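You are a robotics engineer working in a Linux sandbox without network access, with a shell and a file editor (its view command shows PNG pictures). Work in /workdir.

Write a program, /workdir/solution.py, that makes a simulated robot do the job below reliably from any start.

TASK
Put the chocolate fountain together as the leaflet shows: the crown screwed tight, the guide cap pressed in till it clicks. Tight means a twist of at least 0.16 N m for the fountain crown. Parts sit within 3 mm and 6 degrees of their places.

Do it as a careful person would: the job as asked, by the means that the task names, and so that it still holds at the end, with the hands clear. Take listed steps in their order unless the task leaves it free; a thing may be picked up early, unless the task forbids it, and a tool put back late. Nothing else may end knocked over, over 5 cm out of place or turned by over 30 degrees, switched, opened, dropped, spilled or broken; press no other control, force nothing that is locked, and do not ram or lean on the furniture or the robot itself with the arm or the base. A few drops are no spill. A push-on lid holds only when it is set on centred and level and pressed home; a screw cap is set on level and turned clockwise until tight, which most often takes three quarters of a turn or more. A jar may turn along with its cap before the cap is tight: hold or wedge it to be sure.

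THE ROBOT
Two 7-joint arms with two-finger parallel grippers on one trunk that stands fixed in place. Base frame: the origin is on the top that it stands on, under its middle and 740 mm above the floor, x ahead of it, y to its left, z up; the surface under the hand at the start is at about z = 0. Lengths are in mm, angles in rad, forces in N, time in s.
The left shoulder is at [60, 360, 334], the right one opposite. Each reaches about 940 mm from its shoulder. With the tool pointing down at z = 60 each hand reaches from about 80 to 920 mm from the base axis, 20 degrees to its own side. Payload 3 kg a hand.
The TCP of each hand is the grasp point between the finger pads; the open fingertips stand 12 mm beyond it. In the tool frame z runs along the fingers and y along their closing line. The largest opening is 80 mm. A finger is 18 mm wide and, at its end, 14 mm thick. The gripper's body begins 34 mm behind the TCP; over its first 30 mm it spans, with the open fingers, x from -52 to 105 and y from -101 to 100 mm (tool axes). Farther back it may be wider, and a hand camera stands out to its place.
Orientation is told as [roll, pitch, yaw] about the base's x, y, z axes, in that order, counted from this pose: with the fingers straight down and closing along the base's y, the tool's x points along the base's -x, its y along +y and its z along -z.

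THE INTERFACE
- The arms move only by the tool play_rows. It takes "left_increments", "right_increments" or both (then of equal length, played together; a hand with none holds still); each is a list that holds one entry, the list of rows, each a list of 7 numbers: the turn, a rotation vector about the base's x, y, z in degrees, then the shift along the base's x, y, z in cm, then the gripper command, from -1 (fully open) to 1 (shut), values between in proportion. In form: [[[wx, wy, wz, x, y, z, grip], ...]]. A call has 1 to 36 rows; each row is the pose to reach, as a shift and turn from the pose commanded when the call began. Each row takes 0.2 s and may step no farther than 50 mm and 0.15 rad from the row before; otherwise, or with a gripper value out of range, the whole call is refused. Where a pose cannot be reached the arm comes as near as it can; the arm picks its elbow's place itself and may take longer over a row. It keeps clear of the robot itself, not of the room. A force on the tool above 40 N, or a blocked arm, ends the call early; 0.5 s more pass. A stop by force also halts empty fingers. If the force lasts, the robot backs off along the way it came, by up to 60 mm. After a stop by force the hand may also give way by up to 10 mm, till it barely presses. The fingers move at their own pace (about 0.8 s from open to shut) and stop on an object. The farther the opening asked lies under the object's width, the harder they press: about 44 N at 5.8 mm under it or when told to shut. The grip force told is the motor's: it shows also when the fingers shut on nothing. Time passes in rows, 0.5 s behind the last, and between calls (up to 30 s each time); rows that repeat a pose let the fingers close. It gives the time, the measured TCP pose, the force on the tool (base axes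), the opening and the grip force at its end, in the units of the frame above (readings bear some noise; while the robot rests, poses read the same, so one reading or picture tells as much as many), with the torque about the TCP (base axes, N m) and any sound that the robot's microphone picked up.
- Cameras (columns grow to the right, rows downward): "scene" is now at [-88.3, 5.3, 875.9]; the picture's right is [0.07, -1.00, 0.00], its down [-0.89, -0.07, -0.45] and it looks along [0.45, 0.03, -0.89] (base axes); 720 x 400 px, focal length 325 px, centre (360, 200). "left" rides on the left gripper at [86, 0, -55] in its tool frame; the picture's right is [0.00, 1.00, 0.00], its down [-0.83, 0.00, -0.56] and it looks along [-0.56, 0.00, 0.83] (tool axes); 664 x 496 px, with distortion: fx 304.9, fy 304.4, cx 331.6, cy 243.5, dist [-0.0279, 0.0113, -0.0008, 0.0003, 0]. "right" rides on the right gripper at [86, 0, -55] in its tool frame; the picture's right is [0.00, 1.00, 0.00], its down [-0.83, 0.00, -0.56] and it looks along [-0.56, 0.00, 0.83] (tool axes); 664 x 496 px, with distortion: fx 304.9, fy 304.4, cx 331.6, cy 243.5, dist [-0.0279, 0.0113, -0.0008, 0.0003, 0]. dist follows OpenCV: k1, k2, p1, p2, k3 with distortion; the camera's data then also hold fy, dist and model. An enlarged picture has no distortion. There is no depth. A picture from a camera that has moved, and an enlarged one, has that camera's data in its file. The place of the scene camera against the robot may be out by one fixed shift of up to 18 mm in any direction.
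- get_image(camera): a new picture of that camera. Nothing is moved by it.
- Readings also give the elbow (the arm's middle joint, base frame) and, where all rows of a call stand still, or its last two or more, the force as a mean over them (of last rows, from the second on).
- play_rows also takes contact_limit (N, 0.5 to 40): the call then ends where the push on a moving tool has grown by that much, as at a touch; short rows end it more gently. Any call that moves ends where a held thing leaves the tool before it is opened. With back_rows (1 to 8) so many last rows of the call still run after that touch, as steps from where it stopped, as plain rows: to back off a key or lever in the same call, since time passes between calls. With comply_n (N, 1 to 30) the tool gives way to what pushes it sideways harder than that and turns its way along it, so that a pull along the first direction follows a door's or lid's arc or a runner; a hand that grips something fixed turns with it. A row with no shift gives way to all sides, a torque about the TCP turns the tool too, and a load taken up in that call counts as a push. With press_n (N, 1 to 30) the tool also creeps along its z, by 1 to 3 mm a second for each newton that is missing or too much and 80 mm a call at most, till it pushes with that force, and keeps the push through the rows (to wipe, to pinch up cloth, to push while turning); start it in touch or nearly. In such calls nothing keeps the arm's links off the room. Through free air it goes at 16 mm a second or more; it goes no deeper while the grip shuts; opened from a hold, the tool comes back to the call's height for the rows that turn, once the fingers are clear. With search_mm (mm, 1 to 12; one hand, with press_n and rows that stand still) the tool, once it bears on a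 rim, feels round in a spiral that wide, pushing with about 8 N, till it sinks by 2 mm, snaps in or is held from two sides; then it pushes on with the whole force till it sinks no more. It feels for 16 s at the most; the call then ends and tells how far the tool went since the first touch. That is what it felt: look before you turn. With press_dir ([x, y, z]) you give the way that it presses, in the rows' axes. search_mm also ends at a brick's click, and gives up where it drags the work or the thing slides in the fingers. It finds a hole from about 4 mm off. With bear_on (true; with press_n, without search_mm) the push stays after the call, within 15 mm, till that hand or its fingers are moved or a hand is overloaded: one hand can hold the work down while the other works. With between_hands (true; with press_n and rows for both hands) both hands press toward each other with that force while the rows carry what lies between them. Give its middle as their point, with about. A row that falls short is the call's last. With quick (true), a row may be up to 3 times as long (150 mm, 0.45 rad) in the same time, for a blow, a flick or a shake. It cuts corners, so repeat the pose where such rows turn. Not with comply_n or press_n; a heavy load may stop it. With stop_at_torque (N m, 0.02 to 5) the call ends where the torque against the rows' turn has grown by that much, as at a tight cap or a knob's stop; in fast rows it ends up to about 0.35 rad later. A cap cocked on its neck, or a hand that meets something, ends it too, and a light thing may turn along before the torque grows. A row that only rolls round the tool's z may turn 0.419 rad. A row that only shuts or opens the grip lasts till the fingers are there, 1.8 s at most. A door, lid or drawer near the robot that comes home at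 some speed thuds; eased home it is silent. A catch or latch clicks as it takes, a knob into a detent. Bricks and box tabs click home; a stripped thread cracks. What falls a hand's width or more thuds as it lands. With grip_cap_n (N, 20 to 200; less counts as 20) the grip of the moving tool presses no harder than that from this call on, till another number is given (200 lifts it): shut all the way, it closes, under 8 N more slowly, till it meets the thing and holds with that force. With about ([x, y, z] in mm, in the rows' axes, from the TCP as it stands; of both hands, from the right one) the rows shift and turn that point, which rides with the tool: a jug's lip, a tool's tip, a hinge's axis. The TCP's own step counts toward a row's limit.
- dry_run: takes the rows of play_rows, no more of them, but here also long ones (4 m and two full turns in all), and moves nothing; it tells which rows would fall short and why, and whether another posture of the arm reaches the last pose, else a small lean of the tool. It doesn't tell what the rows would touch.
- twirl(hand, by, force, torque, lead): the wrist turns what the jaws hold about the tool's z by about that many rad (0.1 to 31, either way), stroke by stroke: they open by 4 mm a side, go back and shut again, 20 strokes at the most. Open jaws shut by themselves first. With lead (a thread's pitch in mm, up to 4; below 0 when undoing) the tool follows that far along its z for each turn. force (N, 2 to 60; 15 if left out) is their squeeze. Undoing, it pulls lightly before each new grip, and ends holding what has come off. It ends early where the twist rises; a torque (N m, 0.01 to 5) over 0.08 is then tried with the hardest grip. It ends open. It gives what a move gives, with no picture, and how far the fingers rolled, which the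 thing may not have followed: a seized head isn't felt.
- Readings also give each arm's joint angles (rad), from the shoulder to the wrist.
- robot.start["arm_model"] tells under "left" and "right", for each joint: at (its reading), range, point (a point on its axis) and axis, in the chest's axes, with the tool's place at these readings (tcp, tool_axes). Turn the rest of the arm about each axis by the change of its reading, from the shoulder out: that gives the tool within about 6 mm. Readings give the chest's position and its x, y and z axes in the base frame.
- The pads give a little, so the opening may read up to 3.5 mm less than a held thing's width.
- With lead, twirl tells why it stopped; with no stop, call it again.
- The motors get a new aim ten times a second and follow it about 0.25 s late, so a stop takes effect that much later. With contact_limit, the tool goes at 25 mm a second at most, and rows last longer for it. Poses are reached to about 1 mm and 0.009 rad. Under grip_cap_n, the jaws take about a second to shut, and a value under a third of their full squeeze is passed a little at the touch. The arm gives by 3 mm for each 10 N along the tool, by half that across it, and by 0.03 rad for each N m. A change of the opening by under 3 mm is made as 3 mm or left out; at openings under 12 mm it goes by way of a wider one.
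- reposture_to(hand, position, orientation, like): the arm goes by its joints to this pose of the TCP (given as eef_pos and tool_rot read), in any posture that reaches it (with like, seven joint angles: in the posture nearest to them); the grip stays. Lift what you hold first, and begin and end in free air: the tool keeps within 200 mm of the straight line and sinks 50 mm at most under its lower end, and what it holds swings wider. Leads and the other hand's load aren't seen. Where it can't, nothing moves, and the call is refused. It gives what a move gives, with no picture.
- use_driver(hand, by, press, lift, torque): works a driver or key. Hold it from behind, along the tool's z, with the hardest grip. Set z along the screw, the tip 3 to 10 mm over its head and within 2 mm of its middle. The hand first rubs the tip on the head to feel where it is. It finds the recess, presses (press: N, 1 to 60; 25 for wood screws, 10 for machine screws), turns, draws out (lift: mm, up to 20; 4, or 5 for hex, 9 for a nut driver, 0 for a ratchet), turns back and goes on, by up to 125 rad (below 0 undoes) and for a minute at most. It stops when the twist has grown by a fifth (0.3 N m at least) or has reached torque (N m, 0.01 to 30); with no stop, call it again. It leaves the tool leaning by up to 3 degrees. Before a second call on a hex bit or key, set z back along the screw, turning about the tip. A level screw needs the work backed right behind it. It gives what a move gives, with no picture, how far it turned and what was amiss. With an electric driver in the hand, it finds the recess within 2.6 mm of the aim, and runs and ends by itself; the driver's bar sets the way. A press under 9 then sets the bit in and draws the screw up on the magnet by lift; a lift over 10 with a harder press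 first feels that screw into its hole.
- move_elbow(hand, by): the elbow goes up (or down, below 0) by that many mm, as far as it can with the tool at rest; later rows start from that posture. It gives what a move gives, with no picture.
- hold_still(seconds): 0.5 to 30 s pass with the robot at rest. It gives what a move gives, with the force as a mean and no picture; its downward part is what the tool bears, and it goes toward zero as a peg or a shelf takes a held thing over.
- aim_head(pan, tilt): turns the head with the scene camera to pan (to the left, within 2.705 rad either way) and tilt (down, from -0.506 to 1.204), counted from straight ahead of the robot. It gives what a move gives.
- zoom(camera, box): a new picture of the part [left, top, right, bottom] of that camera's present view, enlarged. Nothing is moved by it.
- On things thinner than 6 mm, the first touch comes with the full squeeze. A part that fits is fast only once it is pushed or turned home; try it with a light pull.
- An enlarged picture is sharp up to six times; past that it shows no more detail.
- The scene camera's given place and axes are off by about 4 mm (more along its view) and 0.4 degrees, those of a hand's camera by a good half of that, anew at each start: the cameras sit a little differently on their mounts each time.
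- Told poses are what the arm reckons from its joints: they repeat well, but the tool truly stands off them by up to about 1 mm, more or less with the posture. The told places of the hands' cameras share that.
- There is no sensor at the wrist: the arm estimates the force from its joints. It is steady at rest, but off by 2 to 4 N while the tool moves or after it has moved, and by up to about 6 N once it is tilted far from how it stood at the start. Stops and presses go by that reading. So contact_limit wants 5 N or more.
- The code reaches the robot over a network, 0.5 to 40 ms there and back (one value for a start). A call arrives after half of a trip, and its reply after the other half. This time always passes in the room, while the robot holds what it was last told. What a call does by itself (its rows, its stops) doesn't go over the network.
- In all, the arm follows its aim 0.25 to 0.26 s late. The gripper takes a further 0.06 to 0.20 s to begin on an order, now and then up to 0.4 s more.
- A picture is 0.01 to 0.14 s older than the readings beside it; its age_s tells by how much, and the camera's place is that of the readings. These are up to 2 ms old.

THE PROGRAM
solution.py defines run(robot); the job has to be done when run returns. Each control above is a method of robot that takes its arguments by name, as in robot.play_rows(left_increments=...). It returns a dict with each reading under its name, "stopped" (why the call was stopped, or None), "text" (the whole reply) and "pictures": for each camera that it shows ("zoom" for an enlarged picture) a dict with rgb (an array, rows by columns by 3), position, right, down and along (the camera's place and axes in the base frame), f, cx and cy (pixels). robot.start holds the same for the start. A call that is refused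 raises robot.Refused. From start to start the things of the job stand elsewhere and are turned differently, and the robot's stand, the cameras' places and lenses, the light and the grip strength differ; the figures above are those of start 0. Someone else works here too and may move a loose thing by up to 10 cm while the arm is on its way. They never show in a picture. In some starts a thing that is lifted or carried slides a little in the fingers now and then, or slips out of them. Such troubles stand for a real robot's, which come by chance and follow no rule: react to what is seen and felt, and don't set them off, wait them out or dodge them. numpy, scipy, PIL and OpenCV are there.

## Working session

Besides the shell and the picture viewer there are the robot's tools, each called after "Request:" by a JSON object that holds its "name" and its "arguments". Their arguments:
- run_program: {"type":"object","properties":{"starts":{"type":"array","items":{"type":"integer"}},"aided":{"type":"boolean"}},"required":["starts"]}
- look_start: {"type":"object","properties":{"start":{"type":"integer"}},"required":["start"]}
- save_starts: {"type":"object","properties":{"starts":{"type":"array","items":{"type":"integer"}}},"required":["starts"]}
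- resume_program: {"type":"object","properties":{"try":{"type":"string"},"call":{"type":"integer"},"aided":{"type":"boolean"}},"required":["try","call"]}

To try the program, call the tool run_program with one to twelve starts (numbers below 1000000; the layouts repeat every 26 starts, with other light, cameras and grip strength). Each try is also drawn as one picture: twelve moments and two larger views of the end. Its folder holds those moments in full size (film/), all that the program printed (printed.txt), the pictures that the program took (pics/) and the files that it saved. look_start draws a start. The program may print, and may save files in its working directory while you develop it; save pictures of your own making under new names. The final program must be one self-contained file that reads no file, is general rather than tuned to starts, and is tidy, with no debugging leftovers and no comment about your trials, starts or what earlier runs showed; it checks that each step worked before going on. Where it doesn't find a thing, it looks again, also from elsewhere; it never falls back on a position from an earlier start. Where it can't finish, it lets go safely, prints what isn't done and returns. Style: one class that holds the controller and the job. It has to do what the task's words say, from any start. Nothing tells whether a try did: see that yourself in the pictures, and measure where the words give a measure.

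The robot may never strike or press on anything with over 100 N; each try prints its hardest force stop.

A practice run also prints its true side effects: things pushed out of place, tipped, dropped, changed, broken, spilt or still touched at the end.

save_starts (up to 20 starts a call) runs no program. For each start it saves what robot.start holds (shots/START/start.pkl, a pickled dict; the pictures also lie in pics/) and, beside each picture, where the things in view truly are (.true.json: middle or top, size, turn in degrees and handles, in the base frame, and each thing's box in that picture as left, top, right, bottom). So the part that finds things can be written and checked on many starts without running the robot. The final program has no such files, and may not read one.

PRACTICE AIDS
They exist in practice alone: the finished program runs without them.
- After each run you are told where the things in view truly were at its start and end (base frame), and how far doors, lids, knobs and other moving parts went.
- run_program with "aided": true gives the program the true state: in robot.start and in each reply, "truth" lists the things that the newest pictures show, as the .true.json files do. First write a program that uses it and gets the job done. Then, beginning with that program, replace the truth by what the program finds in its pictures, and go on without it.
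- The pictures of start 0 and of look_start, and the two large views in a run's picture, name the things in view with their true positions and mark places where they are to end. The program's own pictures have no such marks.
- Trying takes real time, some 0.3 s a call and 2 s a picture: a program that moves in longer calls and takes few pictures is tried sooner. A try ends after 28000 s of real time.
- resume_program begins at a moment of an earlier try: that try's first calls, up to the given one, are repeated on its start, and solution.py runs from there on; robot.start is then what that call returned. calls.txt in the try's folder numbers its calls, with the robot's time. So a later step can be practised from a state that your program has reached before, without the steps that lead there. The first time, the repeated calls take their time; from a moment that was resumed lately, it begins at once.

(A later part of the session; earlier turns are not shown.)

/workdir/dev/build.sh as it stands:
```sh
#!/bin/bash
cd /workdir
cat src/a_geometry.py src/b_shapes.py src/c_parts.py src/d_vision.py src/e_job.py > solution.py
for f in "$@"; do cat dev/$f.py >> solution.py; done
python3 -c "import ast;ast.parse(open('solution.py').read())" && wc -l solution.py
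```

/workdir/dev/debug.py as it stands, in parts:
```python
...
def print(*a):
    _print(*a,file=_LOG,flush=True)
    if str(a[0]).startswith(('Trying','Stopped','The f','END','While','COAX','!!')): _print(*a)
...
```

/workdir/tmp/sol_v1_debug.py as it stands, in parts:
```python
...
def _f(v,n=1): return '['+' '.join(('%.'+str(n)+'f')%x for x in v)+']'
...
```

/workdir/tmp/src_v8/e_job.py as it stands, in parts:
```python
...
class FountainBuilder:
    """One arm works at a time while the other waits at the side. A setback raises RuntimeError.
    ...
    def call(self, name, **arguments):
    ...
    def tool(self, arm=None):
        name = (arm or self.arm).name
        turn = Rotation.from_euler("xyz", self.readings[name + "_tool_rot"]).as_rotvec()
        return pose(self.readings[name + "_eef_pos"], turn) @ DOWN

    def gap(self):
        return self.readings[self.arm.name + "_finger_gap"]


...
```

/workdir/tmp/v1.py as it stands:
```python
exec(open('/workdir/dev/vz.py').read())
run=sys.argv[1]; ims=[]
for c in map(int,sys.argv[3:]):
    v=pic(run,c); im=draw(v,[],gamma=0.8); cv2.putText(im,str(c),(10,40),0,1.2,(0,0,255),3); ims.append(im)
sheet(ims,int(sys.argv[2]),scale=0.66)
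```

View /workdir/tmp/s.png

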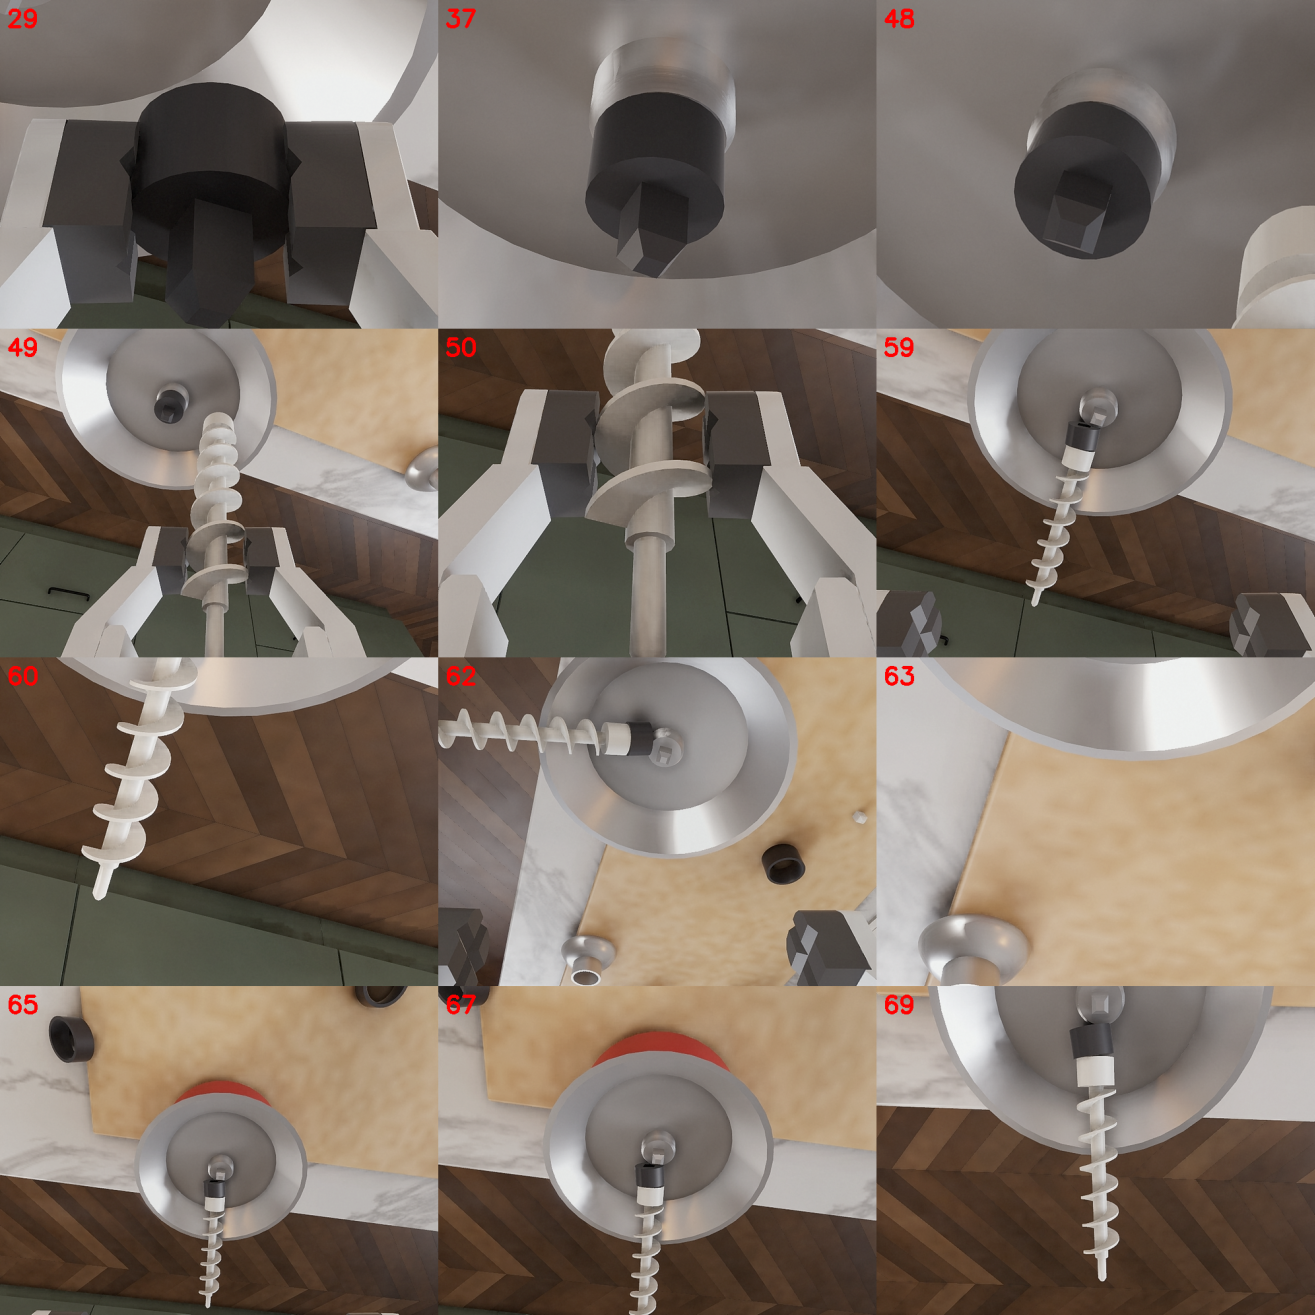

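```bash
cd /workdir; export OMP_NUM_THREADS=1; sed -n 1,260p runs/045_start305/calls.txt | awk '{printf "%s %s %s; ", $1,$2,substr($4,1,1)} END {print ""}'; for d in runs/*; do s=${d##*start}; if [ $((s % 26)) = 15 ]; then echo $d; tail -3 $d/printed.txt | cut -c1-150; fi; done
```

```text
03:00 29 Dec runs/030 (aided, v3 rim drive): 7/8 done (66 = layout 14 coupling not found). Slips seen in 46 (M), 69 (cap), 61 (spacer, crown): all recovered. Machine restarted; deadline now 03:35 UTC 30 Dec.
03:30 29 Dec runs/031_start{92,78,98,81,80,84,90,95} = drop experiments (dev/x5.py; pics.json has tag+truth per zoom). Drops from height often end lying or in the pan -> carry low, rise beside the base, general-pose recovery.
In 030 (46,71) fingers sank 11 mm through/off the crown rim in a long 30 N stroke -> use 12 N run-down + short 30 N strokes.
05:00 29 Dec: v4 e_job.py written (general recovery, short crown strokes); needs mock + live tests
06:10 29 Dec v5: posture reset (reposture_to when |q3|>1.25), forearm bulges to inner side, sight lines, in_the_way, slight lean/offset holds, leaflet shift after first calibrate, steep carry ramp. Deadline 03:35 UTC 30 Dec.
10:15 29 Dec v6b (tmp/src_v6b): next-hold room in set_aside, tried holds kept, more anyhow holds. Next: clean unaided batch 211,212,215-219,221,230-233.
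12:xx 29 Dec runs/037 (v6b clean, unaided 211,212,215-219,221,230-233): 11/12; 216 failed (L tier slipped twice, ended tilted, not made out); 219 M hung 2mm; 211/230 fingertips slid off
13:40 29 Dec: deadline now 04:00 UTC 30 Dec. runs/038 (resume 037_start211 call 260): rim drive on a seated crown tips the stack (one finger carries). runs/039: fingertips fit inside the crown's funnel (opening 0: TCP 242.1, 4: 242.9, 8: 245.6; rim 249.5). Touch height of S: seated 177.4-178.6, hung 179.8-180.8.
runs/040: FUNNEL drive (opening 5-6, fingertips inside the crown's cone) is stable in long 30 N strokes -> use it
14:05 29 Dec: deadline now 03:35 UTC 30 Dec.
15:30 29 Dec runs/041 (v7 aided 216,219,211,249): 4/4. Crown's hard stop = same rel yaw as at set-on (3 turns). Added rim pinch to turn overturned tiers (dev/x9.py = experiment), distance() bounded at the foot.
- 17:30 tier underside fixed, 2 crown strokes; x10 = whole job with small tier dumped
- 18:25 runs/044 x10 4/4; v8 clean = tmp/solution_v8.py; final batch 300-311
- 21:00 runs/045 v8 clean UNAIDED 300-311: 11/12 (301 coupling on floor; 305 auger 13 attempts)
1 3.1 p; 2 7.5 p; 3 8.6 a; 4 8.6 g; 5 8.6 z; 6 15.1 z; 7 15.1 z; 8 15.1 z; 9 37.2 p; 10 37.2 z; 11 42.1 p; 12 42.1 z; 13 46.9 p; 14 46.9 z; 15 53.0 p; 16 53.0 z; 17 54.9 p; 18 54.9 z; 19 58.6 p; 20 58.6 z; 21 62.2 p; 22 62.2 z; 23 64.6 p; 24 66.5 p; 25 67.6 p; 26 69.2 p; 27 72.1 p; 28 72.1 z; 29 72.8 z; 30 74.8 p; 31 75.5 p; 32 76.2 p; 33 78.9 p; 34 79.6 p; 35 80.5 p; 36 81.8 p; 37 83.6 p; 38 83.6 z; 39 88.0 p; 40 88.0 z; 41 91.1 p; 42 91.2 z; 43 91.2 z; 44 94.0 p; 45 96.8 p; 46 97.9 p; 47 99.4 p; 48 102.5 p; 49 102.6 z; 50 103.8 z; 51 103.8 z; 52 109.6 p; 53 110.3 p; 54 111.0 p; 55 112.6 p; 56 113.6 p; 57 115.0 p; 58 116.3 p; 59 117.8 p; 60 119.3 p; 61 120.8 p; 62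 122.5 p; 63 123.6 p; 64 124.6 p; 65 125.5 p; 66 127.1 p; 67 127.1 z; 68 128.6 z; 69 128.6 z; 70 136.0 p; 71 137.5 p; 72 138.5 p; 73 139.8 p; 74 141.2 p; 75 142.7 p; 76 144.2 p; 77 145.7 p; 78 147.4 p; 79 148.5 p; 80 149.5 p; 81 150.4 p; 82 152.0 p; 83 152.0 z; 84 153.4 z; 85 153.4 z; 86 160.8 p; 87 161.5 p; 88 162.2 p; 89 163.9 p; 90 164.9 p; 91 166.2 p; 92 167.6 p; 93 169.1 p; 94 170.6 p; 95 172.1 p; 96 173.8 p; 97 174.9 p; 98 175.9 p; 99 176.9 p; 100 178.4 p; 101 178.4 z; 102 180.4 z; 103 180.4 z; 104 190.1 p; 105 190.8 p; 106 191.5 p; 107 193.2 p; 108 194.2 p; 109 195.5 p; 110 196.8 p; 111 198.3 p; 112 199.8 p; 113 201.4 p; 114 203.1 p; 115 204.1 p; 116 205.1 p; 117 206.0 p; 118 207.6 p; 119 207.6 z; 120 209.6 z; 121 209.6 z; 122 212.5 p; 123 214.1 p; 124 215.1 p; 125 216.4 p; 126 217.8 p; 127 219.3 p; 128 220.8 p; 129 222.3 p; 130 224.0 p; 131 225.0 p; 132 226.1 p; 133 227.0 p; 134 228.5 p; 135 228.5 z; 136 230.4 z; 137 230.4 z; 138 238.4 p; 139 239.1 p; 140 240.8 p; 141 241.8 p; 142 243.1 p; 143 244.4 p; 144 245.9 p; 145 247.5 p; 146 249.0 p; 147 250.7 p; 148 251.7 p; 149 252.7 p; 150 253.7 p; 151 255.2 p; 152 255.2 z; 153 256.8 z; 154 256.8 z; 155 265.4 p; 156 266.1 p; 157 267.7 p; 158 268.7 p; 159 270.0 p; 160 271.4 p; 161 272.9 p; 162 274.4 p; 163 275.9 p; 164 277.6 p; 165 278.7 p; 166 279.7 p; 167 280.6 p; 168 282.1 p; 169 282.1 z; 170 283.2 z; 171 283.3 z; 172 289.2 p; 173 289.9 p; 174 290.6 p; 175 292.3 p; 176 293.4 p; 177 294.7 p; 178 296.0 p; 179 297.5 p; 180 299.0 p; 181 300.5 p; 182 302.2 p; 183 303.3 p; 184 304.3 p; 185 305.2 p; 186 306.8 p; 187 306.8 z; 188 308.1 z; 189 308.2 z; 190 314.4 p; 191 315.1 p; 192 315.9 p; 193 317.5 p; 194 318.5 p; 195 319.8 p; 196 321.2 p; 197 322.7 p; 198 324.2 p; 199 325.7 p; 200 327.4 p; 201 328.4 p; 202 329.5 p; 203 330.4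 p; 204 332.0 p; 205 332.0 z; 206 333.9 z; 207 333.9 z; 208 341.3 p; 209 342.1 p; 210 342.8 p; 211 344.5 p; 212 345.5 p; 213 346.8 p; 214 348.2 p; 215 349.7 p; 216 351.2 p; 217 352.8 p; 218 354.5 p; 219 355.5 p; 220 356.6 p; 221 357.5 p; 222 359.0 p; 223 359.1 z; 224 360.6 z; 225 360.6 z; 226 368.8 p; 227 369.5 p; 228 370.2 p; 229 371.9 p; 230 372.9 p; 231 374.2 p; 232 375.6 p; 233 377.1 p; 234 378.6 p; 235 380.1 p; 236 381.8 p; 237 382.9 p; 238 383.9 p; 239 384.8 p; 240 386.4 p; 241 386.4 z; 242 388.0 z; 243 388.1 z; 244 396.5 p; 245 397.2 p; 246 397.9 p; 247 399.7 p; 248 400.7 p; 249 402.1 p; 250 403.4 p; 251 404.9 p; 252 406.4 p; 253 407.9 p; 254 409.6 p; 255 410.7 p; 256 411.8 p; 257 412.7 p; 258 416.0 p; 259 416.1 z; 260 417.8 z; 
runs/020_start41
    B=[t for t in T.values() if 'board' in t['name']][0]; a=np.radians(B['yaw']); u=np.array([np.cos(a),np.sin(a)])
      ~~~~~~~~~~~~~~~~~~~~~~~~~~~~~~~~~~~~~~~~~~~~~~~^^^
IndexError: list index out of range
runs/021_start41
 t 8.9 pos [500.0, -149.7, 399.8] rot [0.002, 0.002, 1.571] F [0.1, 0.8, -1.0] T [-0.12, -0.11, -0.02] gap 79.9 0.1 stop 
 t 11.9 pos [500.4, 130.9, 249.5] rot [0.021, -1.503, -1.59] F [-0.2, 2.9, 1.5] T [0.24, 0.0, -0.06] gap 79.9 0.1 stop 
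{'stopped': None, 'text': 'left hand would fall short: row 1 (row 1: the arm is stretched; short by 237.0 mm and 0.0 rad; no clear posture reaches the
runs/023_start41
runs/024_start15
stock #167 foun[637 -267]T6 auge[644 -267]?T4 tube[390 -367] larg[467 343] spac[471 -153] midd[392 134] spac[558 -418]T31 smal[625 71] crow[523 161] c
Stopped: the auger can't be found. Not done: auger, riser tube, large tier, spacer, middle tier, spacer, small tier, crown, guide cap
END #170 t418 real 1415
runs/030_start67
Trying again: the fountain's top can't be made out.
The fountain is together: the crown is tight and the cap has clicked.
END #341 t600 real 3233
runs/032_start67
Trying again: the guide cap slipped out.
The fountain is together: the crown is tight and the cap has clicked.
END #372 t627 real 3731
runs/035_start119
!! set aside #285 guide cap lean 0.01
The fountain is together: the crown is tight and the cap has clicked.
END #323 t541 real 2755
runs/041_start249
!! set aside #305 guide cap lean 0.01
The fountain is together: the crown is tight and the cap has clicked.
END #344 t590 real 3221
runs/045_start301
Trying again: the drive coupling can't be found.
Trying again: the drive coupling can't be found.
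Stopped: the drive coupling can't be found. Not done: drive coupling, auger, riser tube, large tier, spacer, middle tier, spacer, small tier, crown, g
```

```bash
cd /workdir; export OMP_NUM_THREADS=1; python3 tmp/v1.py 045_start305 3 38 42 43 49 50 51 67 68 69 259 260 261; sed -n 258,300p runs/045_start305/calls.txt | awk '{printf "%s %s %s; ", $1,$2,substr($4,1,1)} END {print ""}'
```

```text
258 416.0 p; 259 416.1 z; 260 417.8 z; 261 417.8 z; 262 424.4 p; 263 425.1 p; 264 425.9 p; 265 427.6 p; 266 428.6 p; 267 429.9 p; 268 431.2 p; 269 431.9 p; 270 432.7 p; 271 433.6 p; 272 435.3 p; 273 437.1 p; 274 437.1 z; 275 437.1 z; 276 443.3 p; 277 449.7 p; 278 449.7 z; 279 454.4 p; 280 454.4 z; 281 459.2 p; 282 459.2 z; 283 466.1 p; 284 466.1 z; 285 468.7 p; 286 468.7 z; 287 470.3 p; 288 472.6 p; 289 474.3 p; 290 476.0 p; 291 476.0 z; 292 478.4 p; 293 480.5 p; 294 481.2 p; 295 481.9 p; 296 482.8 p; 297 484.3 p; 298 486.3 p; 299 486.3 z; 300 491.4 p; 
```

View /workdir/tmp/s.png

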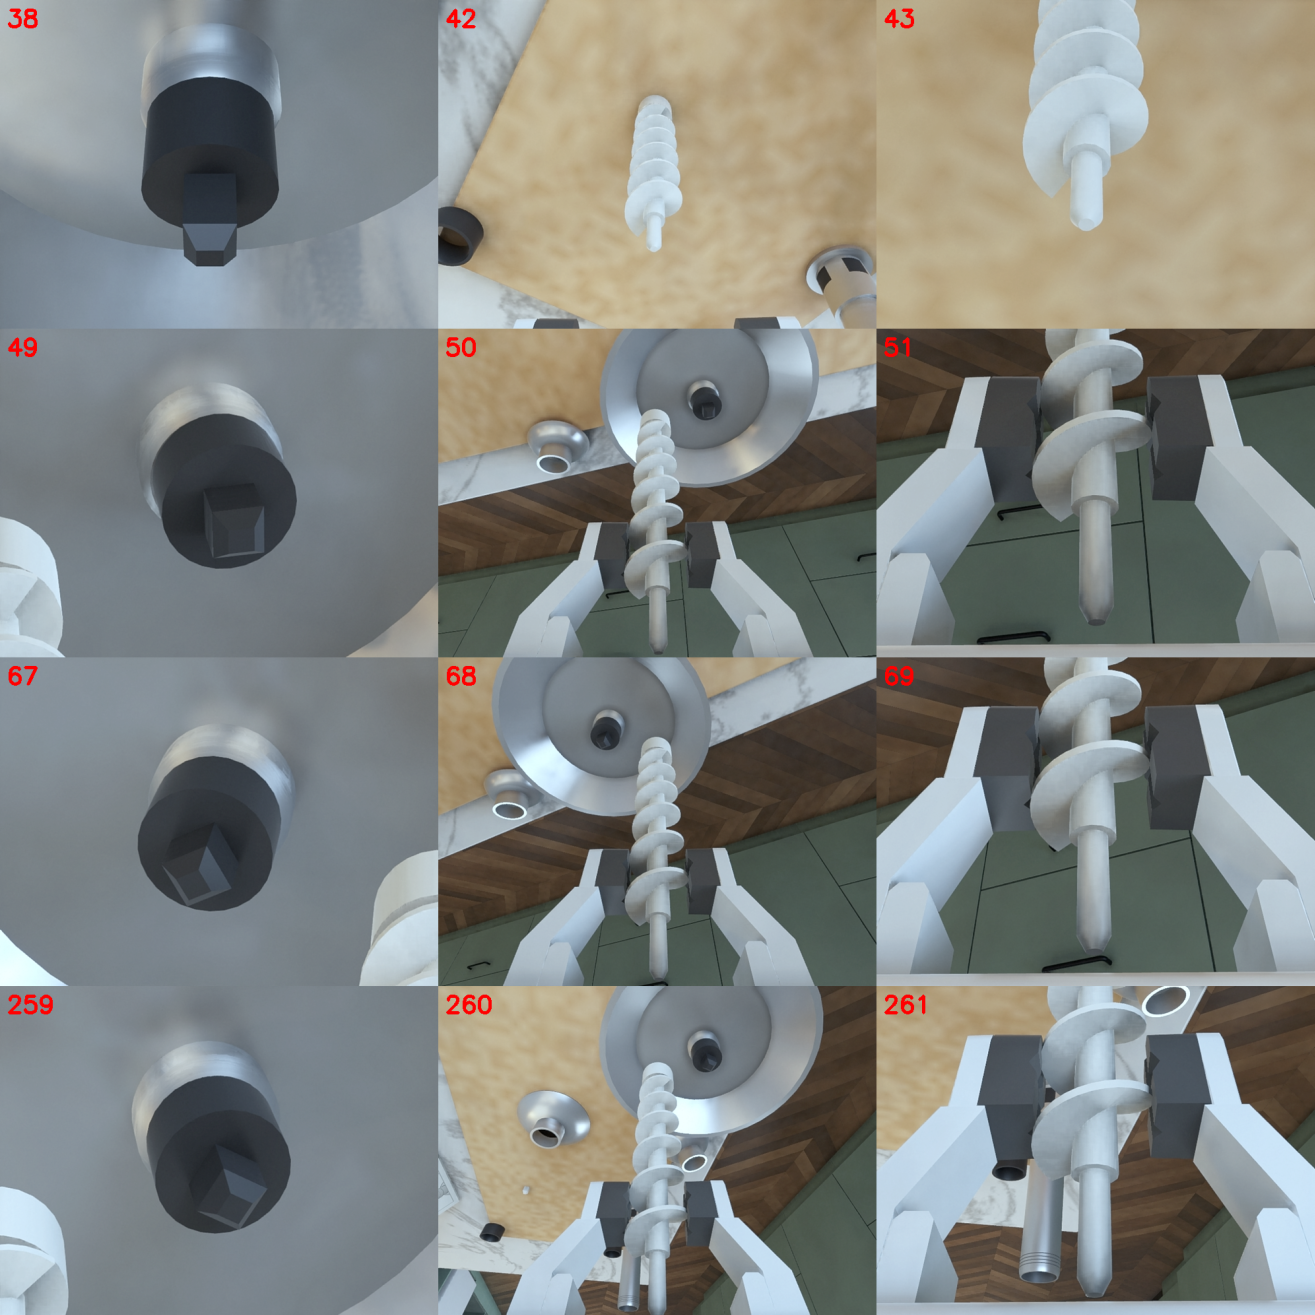

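```bash
cd /workdir; cat > dev/x11.py <<'EOF'

# scratch: only the coupling and the auger, with the truth after each move near the seat
class Short(FountainBuilder):
    def tell(s,tag):
        s.call('zoom',camera=s.arm.name,box=[4,4,660,492])
        print('   %s #%d'%(tag,s.n),[(t['name'][-6:],t['centre'],t['tilt'],t['yaw']) for t in s.lastT if t['name'].split()[-1] in ('coupling','auger','base')],'tool',_f(s.tool()[:3,3]),'F',s.readings[s.arm.name+'_force'],'gap',s.gap())
    def coax(s,goal):
        s.tell('BEFORE COAX'); r=FountainBuilder.coax(s,goal); s.tell('AFTER COAX'); return r
    def release(s,up):
        s.tell('BEFORE RELEASE'); FountainBuilder.release(s,up); s.tell('AFTER RELEASE')
    def install(s,part):
        if len(s.fitted)>=2: raise KeyError('enough')
        FountainBuilder.install(s,part)
    def take(s,part):
        s.takes=getattr(s,'takes',0)+1
        if s.takes>2: raise KeyError('enough takes')
        FountainBuilder.take(s,part)
    def let_go(s): pass
    def persist(s,action,tries): FountainBuilder.persist(s,action,min(tries,3))
def run(robot): Short(robot).run()
EOF
dev/build.sh debug x11
```

```text
1556 solution.py
```

Request:
{"name": "run_program", "arguments": {"starts": [305,301,327,353], "aided": true}}

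```text
start 305: the program ran to its end; ended at 134 s after 65 calls; force stops 0; side effects: none; picture: runs/046_start305/film.png
truly, at the start (base frame, mm): fountain base middle [629.0, 122.0, 55.0], turned 172.0 degrees; drive coupling middle [598.0, -137.0, 25.0], turned 101.0 degrees; white auger middle [438.0, -205.0, 77.0], turned 89.0 degrees; riser tube middle [627.0, -236.0, 86.0], turned -67.0 degrees; large tier middle [446.0, 343.0, 30.0], turned 153.0 degrees; black spacer middle [603.0, -376.0, 22.0], turned 169.0 degrees; middle tier middle [487.0, -42.0, 30.0], turned -31.0 degrees; black spacer middle [363.0, -356.0, 22.0], turned -113.0 degrees; small tier middle [675.0, -52.0, 27.0], turned 116.0 degrees; fountain crown middle [575.0, 256.0, 25.0], turned 89.0 degrees; guide cap middle [562.0, 337.0, 27.0], turned 89.0 degrees; fountain board middle [513.0, -7.0, 12.0], turned 89.0 degrees; fountain leaflet middle [210.0, -76.0, 133.0], turned 91.0 degrees
truly, at the end (base frame, mm): fountain base middle [629.0, 122.0, 55.0], turned 172.0 degrees; white auger middle [629.0, 123.0, 163.0], turned 81.0 degrees; riser tube middle [627.0, -236.0, 86.0], turned -67.0 degrees; large tier middle [446.0, 343.0, 30.0], turned 153.0 degrees; black spacer middle [603.0, -376.0, 22.0], turned 169.0 degrees; middle tier middle [487.0, -42.0, 30.0], turned -31.0 degrees; black spacer middle [363.0, -356.0, 22.0], turned -113.0 degrees; small tier middle [675.0, -52.0, 27.0], turned 116.0 degrees; fountain crown middle [575.0, 256.0, 25.0], turned 89.0 degrees; guide cap middle [562.0, 337.0, 27.0], turned 89.0 degrees; fountain board middle [513.0, -7.0, 12.0], turned 89.0 degrees
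Stopped: 'enough'. Not done: riser tube, large tier, spacer, middle tier, spacer, small tier, crown, guide cap
END #65 t134 real 568

start 301: the program ran to its end; ended at 150 s after 68 calls; force stops 0; side effects: none; picture: runs/046_start301/film.png
truly, at the start (base frame, mm): fountain base middle [640.0, -268.0, 52.0], turned -177.0 degrees; drive coupling middle [619.0, -113.0, 25.0], turned 99.0 degrees; white auger middle [430.0, -226.0, 77.0], turned 91.0 degrees; riser tube middle [389.0, -368.0, 86.0], turned -33.0 degrees; large tier middle [466.0, 342.0, 30.0], turned 93.0 degrees; black spacer middle [558.0, -424.0, 18.0], turned -76.0 degrees; middle tier middle [393.0, 132.0, 30.0], turned -85.0 degrees; black spacer middle [473.0, -153.0, 22.0], turned -3.0 degrees; small tier middle [624.0, 69.0, 30.0], turned 163.0 degrees; fountain crown middle [522.0, 161.0, 25.0], turned 81.0 degrees; guide cap middle [562.0, 296.0, 27.0], turned -161.0 degrees; fountain board middle [497.0, -25.0, 12.0], turned 91.0 degrees
truly, at the end (base frame, mm): fountain base middle [640.0, -268.0, 52.0], turned -177.0 degrees; drive coupling middle [664.0, -269.0, 92.0], turned -97.0 degrees; white auger middle [730.0, -266.0, 99.0], turned 94.0 degrees; riser tube middle [389.0, -368.0, 86.0], turned -33.0 degrees; large tier middle [466.0, 342.0, 30.0], turned 93.0 degrees; black spacer middle [558.0, -424.0, 18.0], turned -76.0 degrees; middle tier middle [393.0, 132.0, 30.0], turned -85.0 degrees; black spacer middle [473.0, -153.0, 22.0], turned -3.0 degrees; small tier middle [624.0, 69.0, 30.0], turned 163.0 degrees; fountain crown middle [522.0, 161.0, 25.0], turned 81.0 degrees; guide cap middle [562.0, 296.0, 27.0], turned -161.0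 degrees; fountain board middle [497.0, -25.0, 12.0], turned 91.0 degrees
Stopped: 'enough takes'. Not done: auger, riser tube, large tier, spacer, middle tier, spacer, small tier, crown, guide cap
END #68 t150 real 652

start 327: the program ran to its end; ended at 144 s after 63 calls; force stops 0; side effects: none; picture: runs/046_start327/film.png
truly, at the start (base frame, mm): fountain base middle [640.0, -268.0, 52.0], turned -177.0 degrees; drive coupling middle [619.0, -113.0, 25.0], turned 99.0 degrees; white auger middle [430.0, -226.0, 77.0], turned 91.0 degrees; riser tube middle [389.0, -368.0, 86.0], turned -33.0 degrees; large tier middle [466.0, 342.0, 30.0], turned 93.0 degrees; black spacer middle [558.0, -424.0, 18.0], turned -76.0 degrees; middle tier middle [393.0, 132.0, 30.0], turned -85.0 degrees; black spacer middle [473.0, -153.0, 22.0], turned -3.0 degrees; small tier middle [624.0, 69.0, 30.0], turned 163.0 degrees; fountain crown middle [522.0, 161.0, 25.0], turned 81.0 degrees; guide cap middle [562.0, 296.0, 27.0], turned -161.0 degrees; fountain board middle [497.0, -25.0, 12.0], turned 91.0 degrees; fountain leaflet middle [213.0, -80.0, 133.0], turned 88.0 degrees
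truly, at the end (base frame, mm): fountain base middle [640.0, -268.0, 52.0], turned -177.0 degrees; drive coupling middle [644.0, -267.0, 94.0], turned -176.0 degrees; white auger middle [651.0, -267.0, 160.0], turned 94.0 degrees; riser tube middle [389.0, -368.0, 86.0], turned -33.0 degrees; large tier middle [466.0, 342.0, 30.0], turned 93.0 degrees; black spacer middle [558.0, -424.0, 18.0], turned -76.0 degrees; middle tier middle [393.0, 132.0, 30.0], turned -85.0 degrees; black spacer middle [473.0, -153.0, 22.0], turned -3.0 degrees; small tier middle [624.0, 69.0, 30.0], turned 163.0 degrees; fountain crown middle [522.0, 161.0, 25.0], turned 81.0 degrees; guide cap middle [562.0, 296.0, 27.0], turned -161.0 degrees; fountain board middle [497.0, -25.0, 12.0], turned 91.0 degrees
Stopped: 'enough'. Not done: riser tube, large tier, spacer, middle tier, spacer, small tier, crown, guide cap
END #63 t144 real 626

start 353: the program ran to its end; ended at 144 s after 65 calls; force stops 0; side effects: none; picture: runs/046_start353/film.png
truly, at the start (base frame, mm): fountain base middle [640.0, -267.0, 52.0], turned -177.0 degrees; drive coupling middle [619.0, -112.0, 25.0], turned 99.0 degrees; white auger middle [430.0, -226.0, 77.0], turned 91.0 degrees; riser tube middle [389.0, -368.0, 86.0], turned -33.0 degrees; large tier middle [466.0, 342.0, 30.0], turned 93.0 degrees; black spacer middle [558.0, -423.0, 18.0], turned -76.0 degrees; middle tier middle [393.0, 132.0, 30.0], turned -85.0 degrees; black spacer middle [473.0, -153.0, 22.0], turned -3.0 degrees; small tier middle [624.0, 70.0, 30.0], turned 163.0 degrees; fountain crown middle [522.0, 161.0, 25.0], turned 81.0 degrees; guide cap middle [562.0, 296.0, 27.0], turned -161.0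 degrees; fountain board middle [497.0, -25.0, 12.0], turned 91.0 degrees
truly, at the end (base frame, mm): fountain base middle [640.0, -267.0, 52.0], turned -177.0 degrees; drive coupling middle [645.0, -268.0, 94.0], turned -175.0 degrees; white auger middle [652.0, -268.0, 160.0], turned 95.0 degrees; riser tube middle [389.0, -368.0, 86.0], turned -33.0 degrees; large tier middle [466.0, 342.0, 30.0], turned 93.0 degrees; black spacer middle [558.0, -423.0, 18.0], turned -76.0 degrees; middle tier middle [393.0, 132.0, 30.0], turned -85.0 degrees; black spacer middle [473.0, -153.0, 22.0], turned -3.0 degrees; small tier middle [624.0, 70.0, 30.0], turned 163.0 degrees; fountain crown middle [522.0, 161.0, 25.0], turned 81.0 degrees; guide cap middle [562.0, 296.0, 27.0], turned -161.0 degrees; fountain board middle [497.0, -25.0, 12.0], turned 91.0 degrees
Stopped: 'enough'. Not done: riser tube, large tier, spacer, middle tier, spacer, small tier, crown, guide cap
END #65 t144 real 631
```

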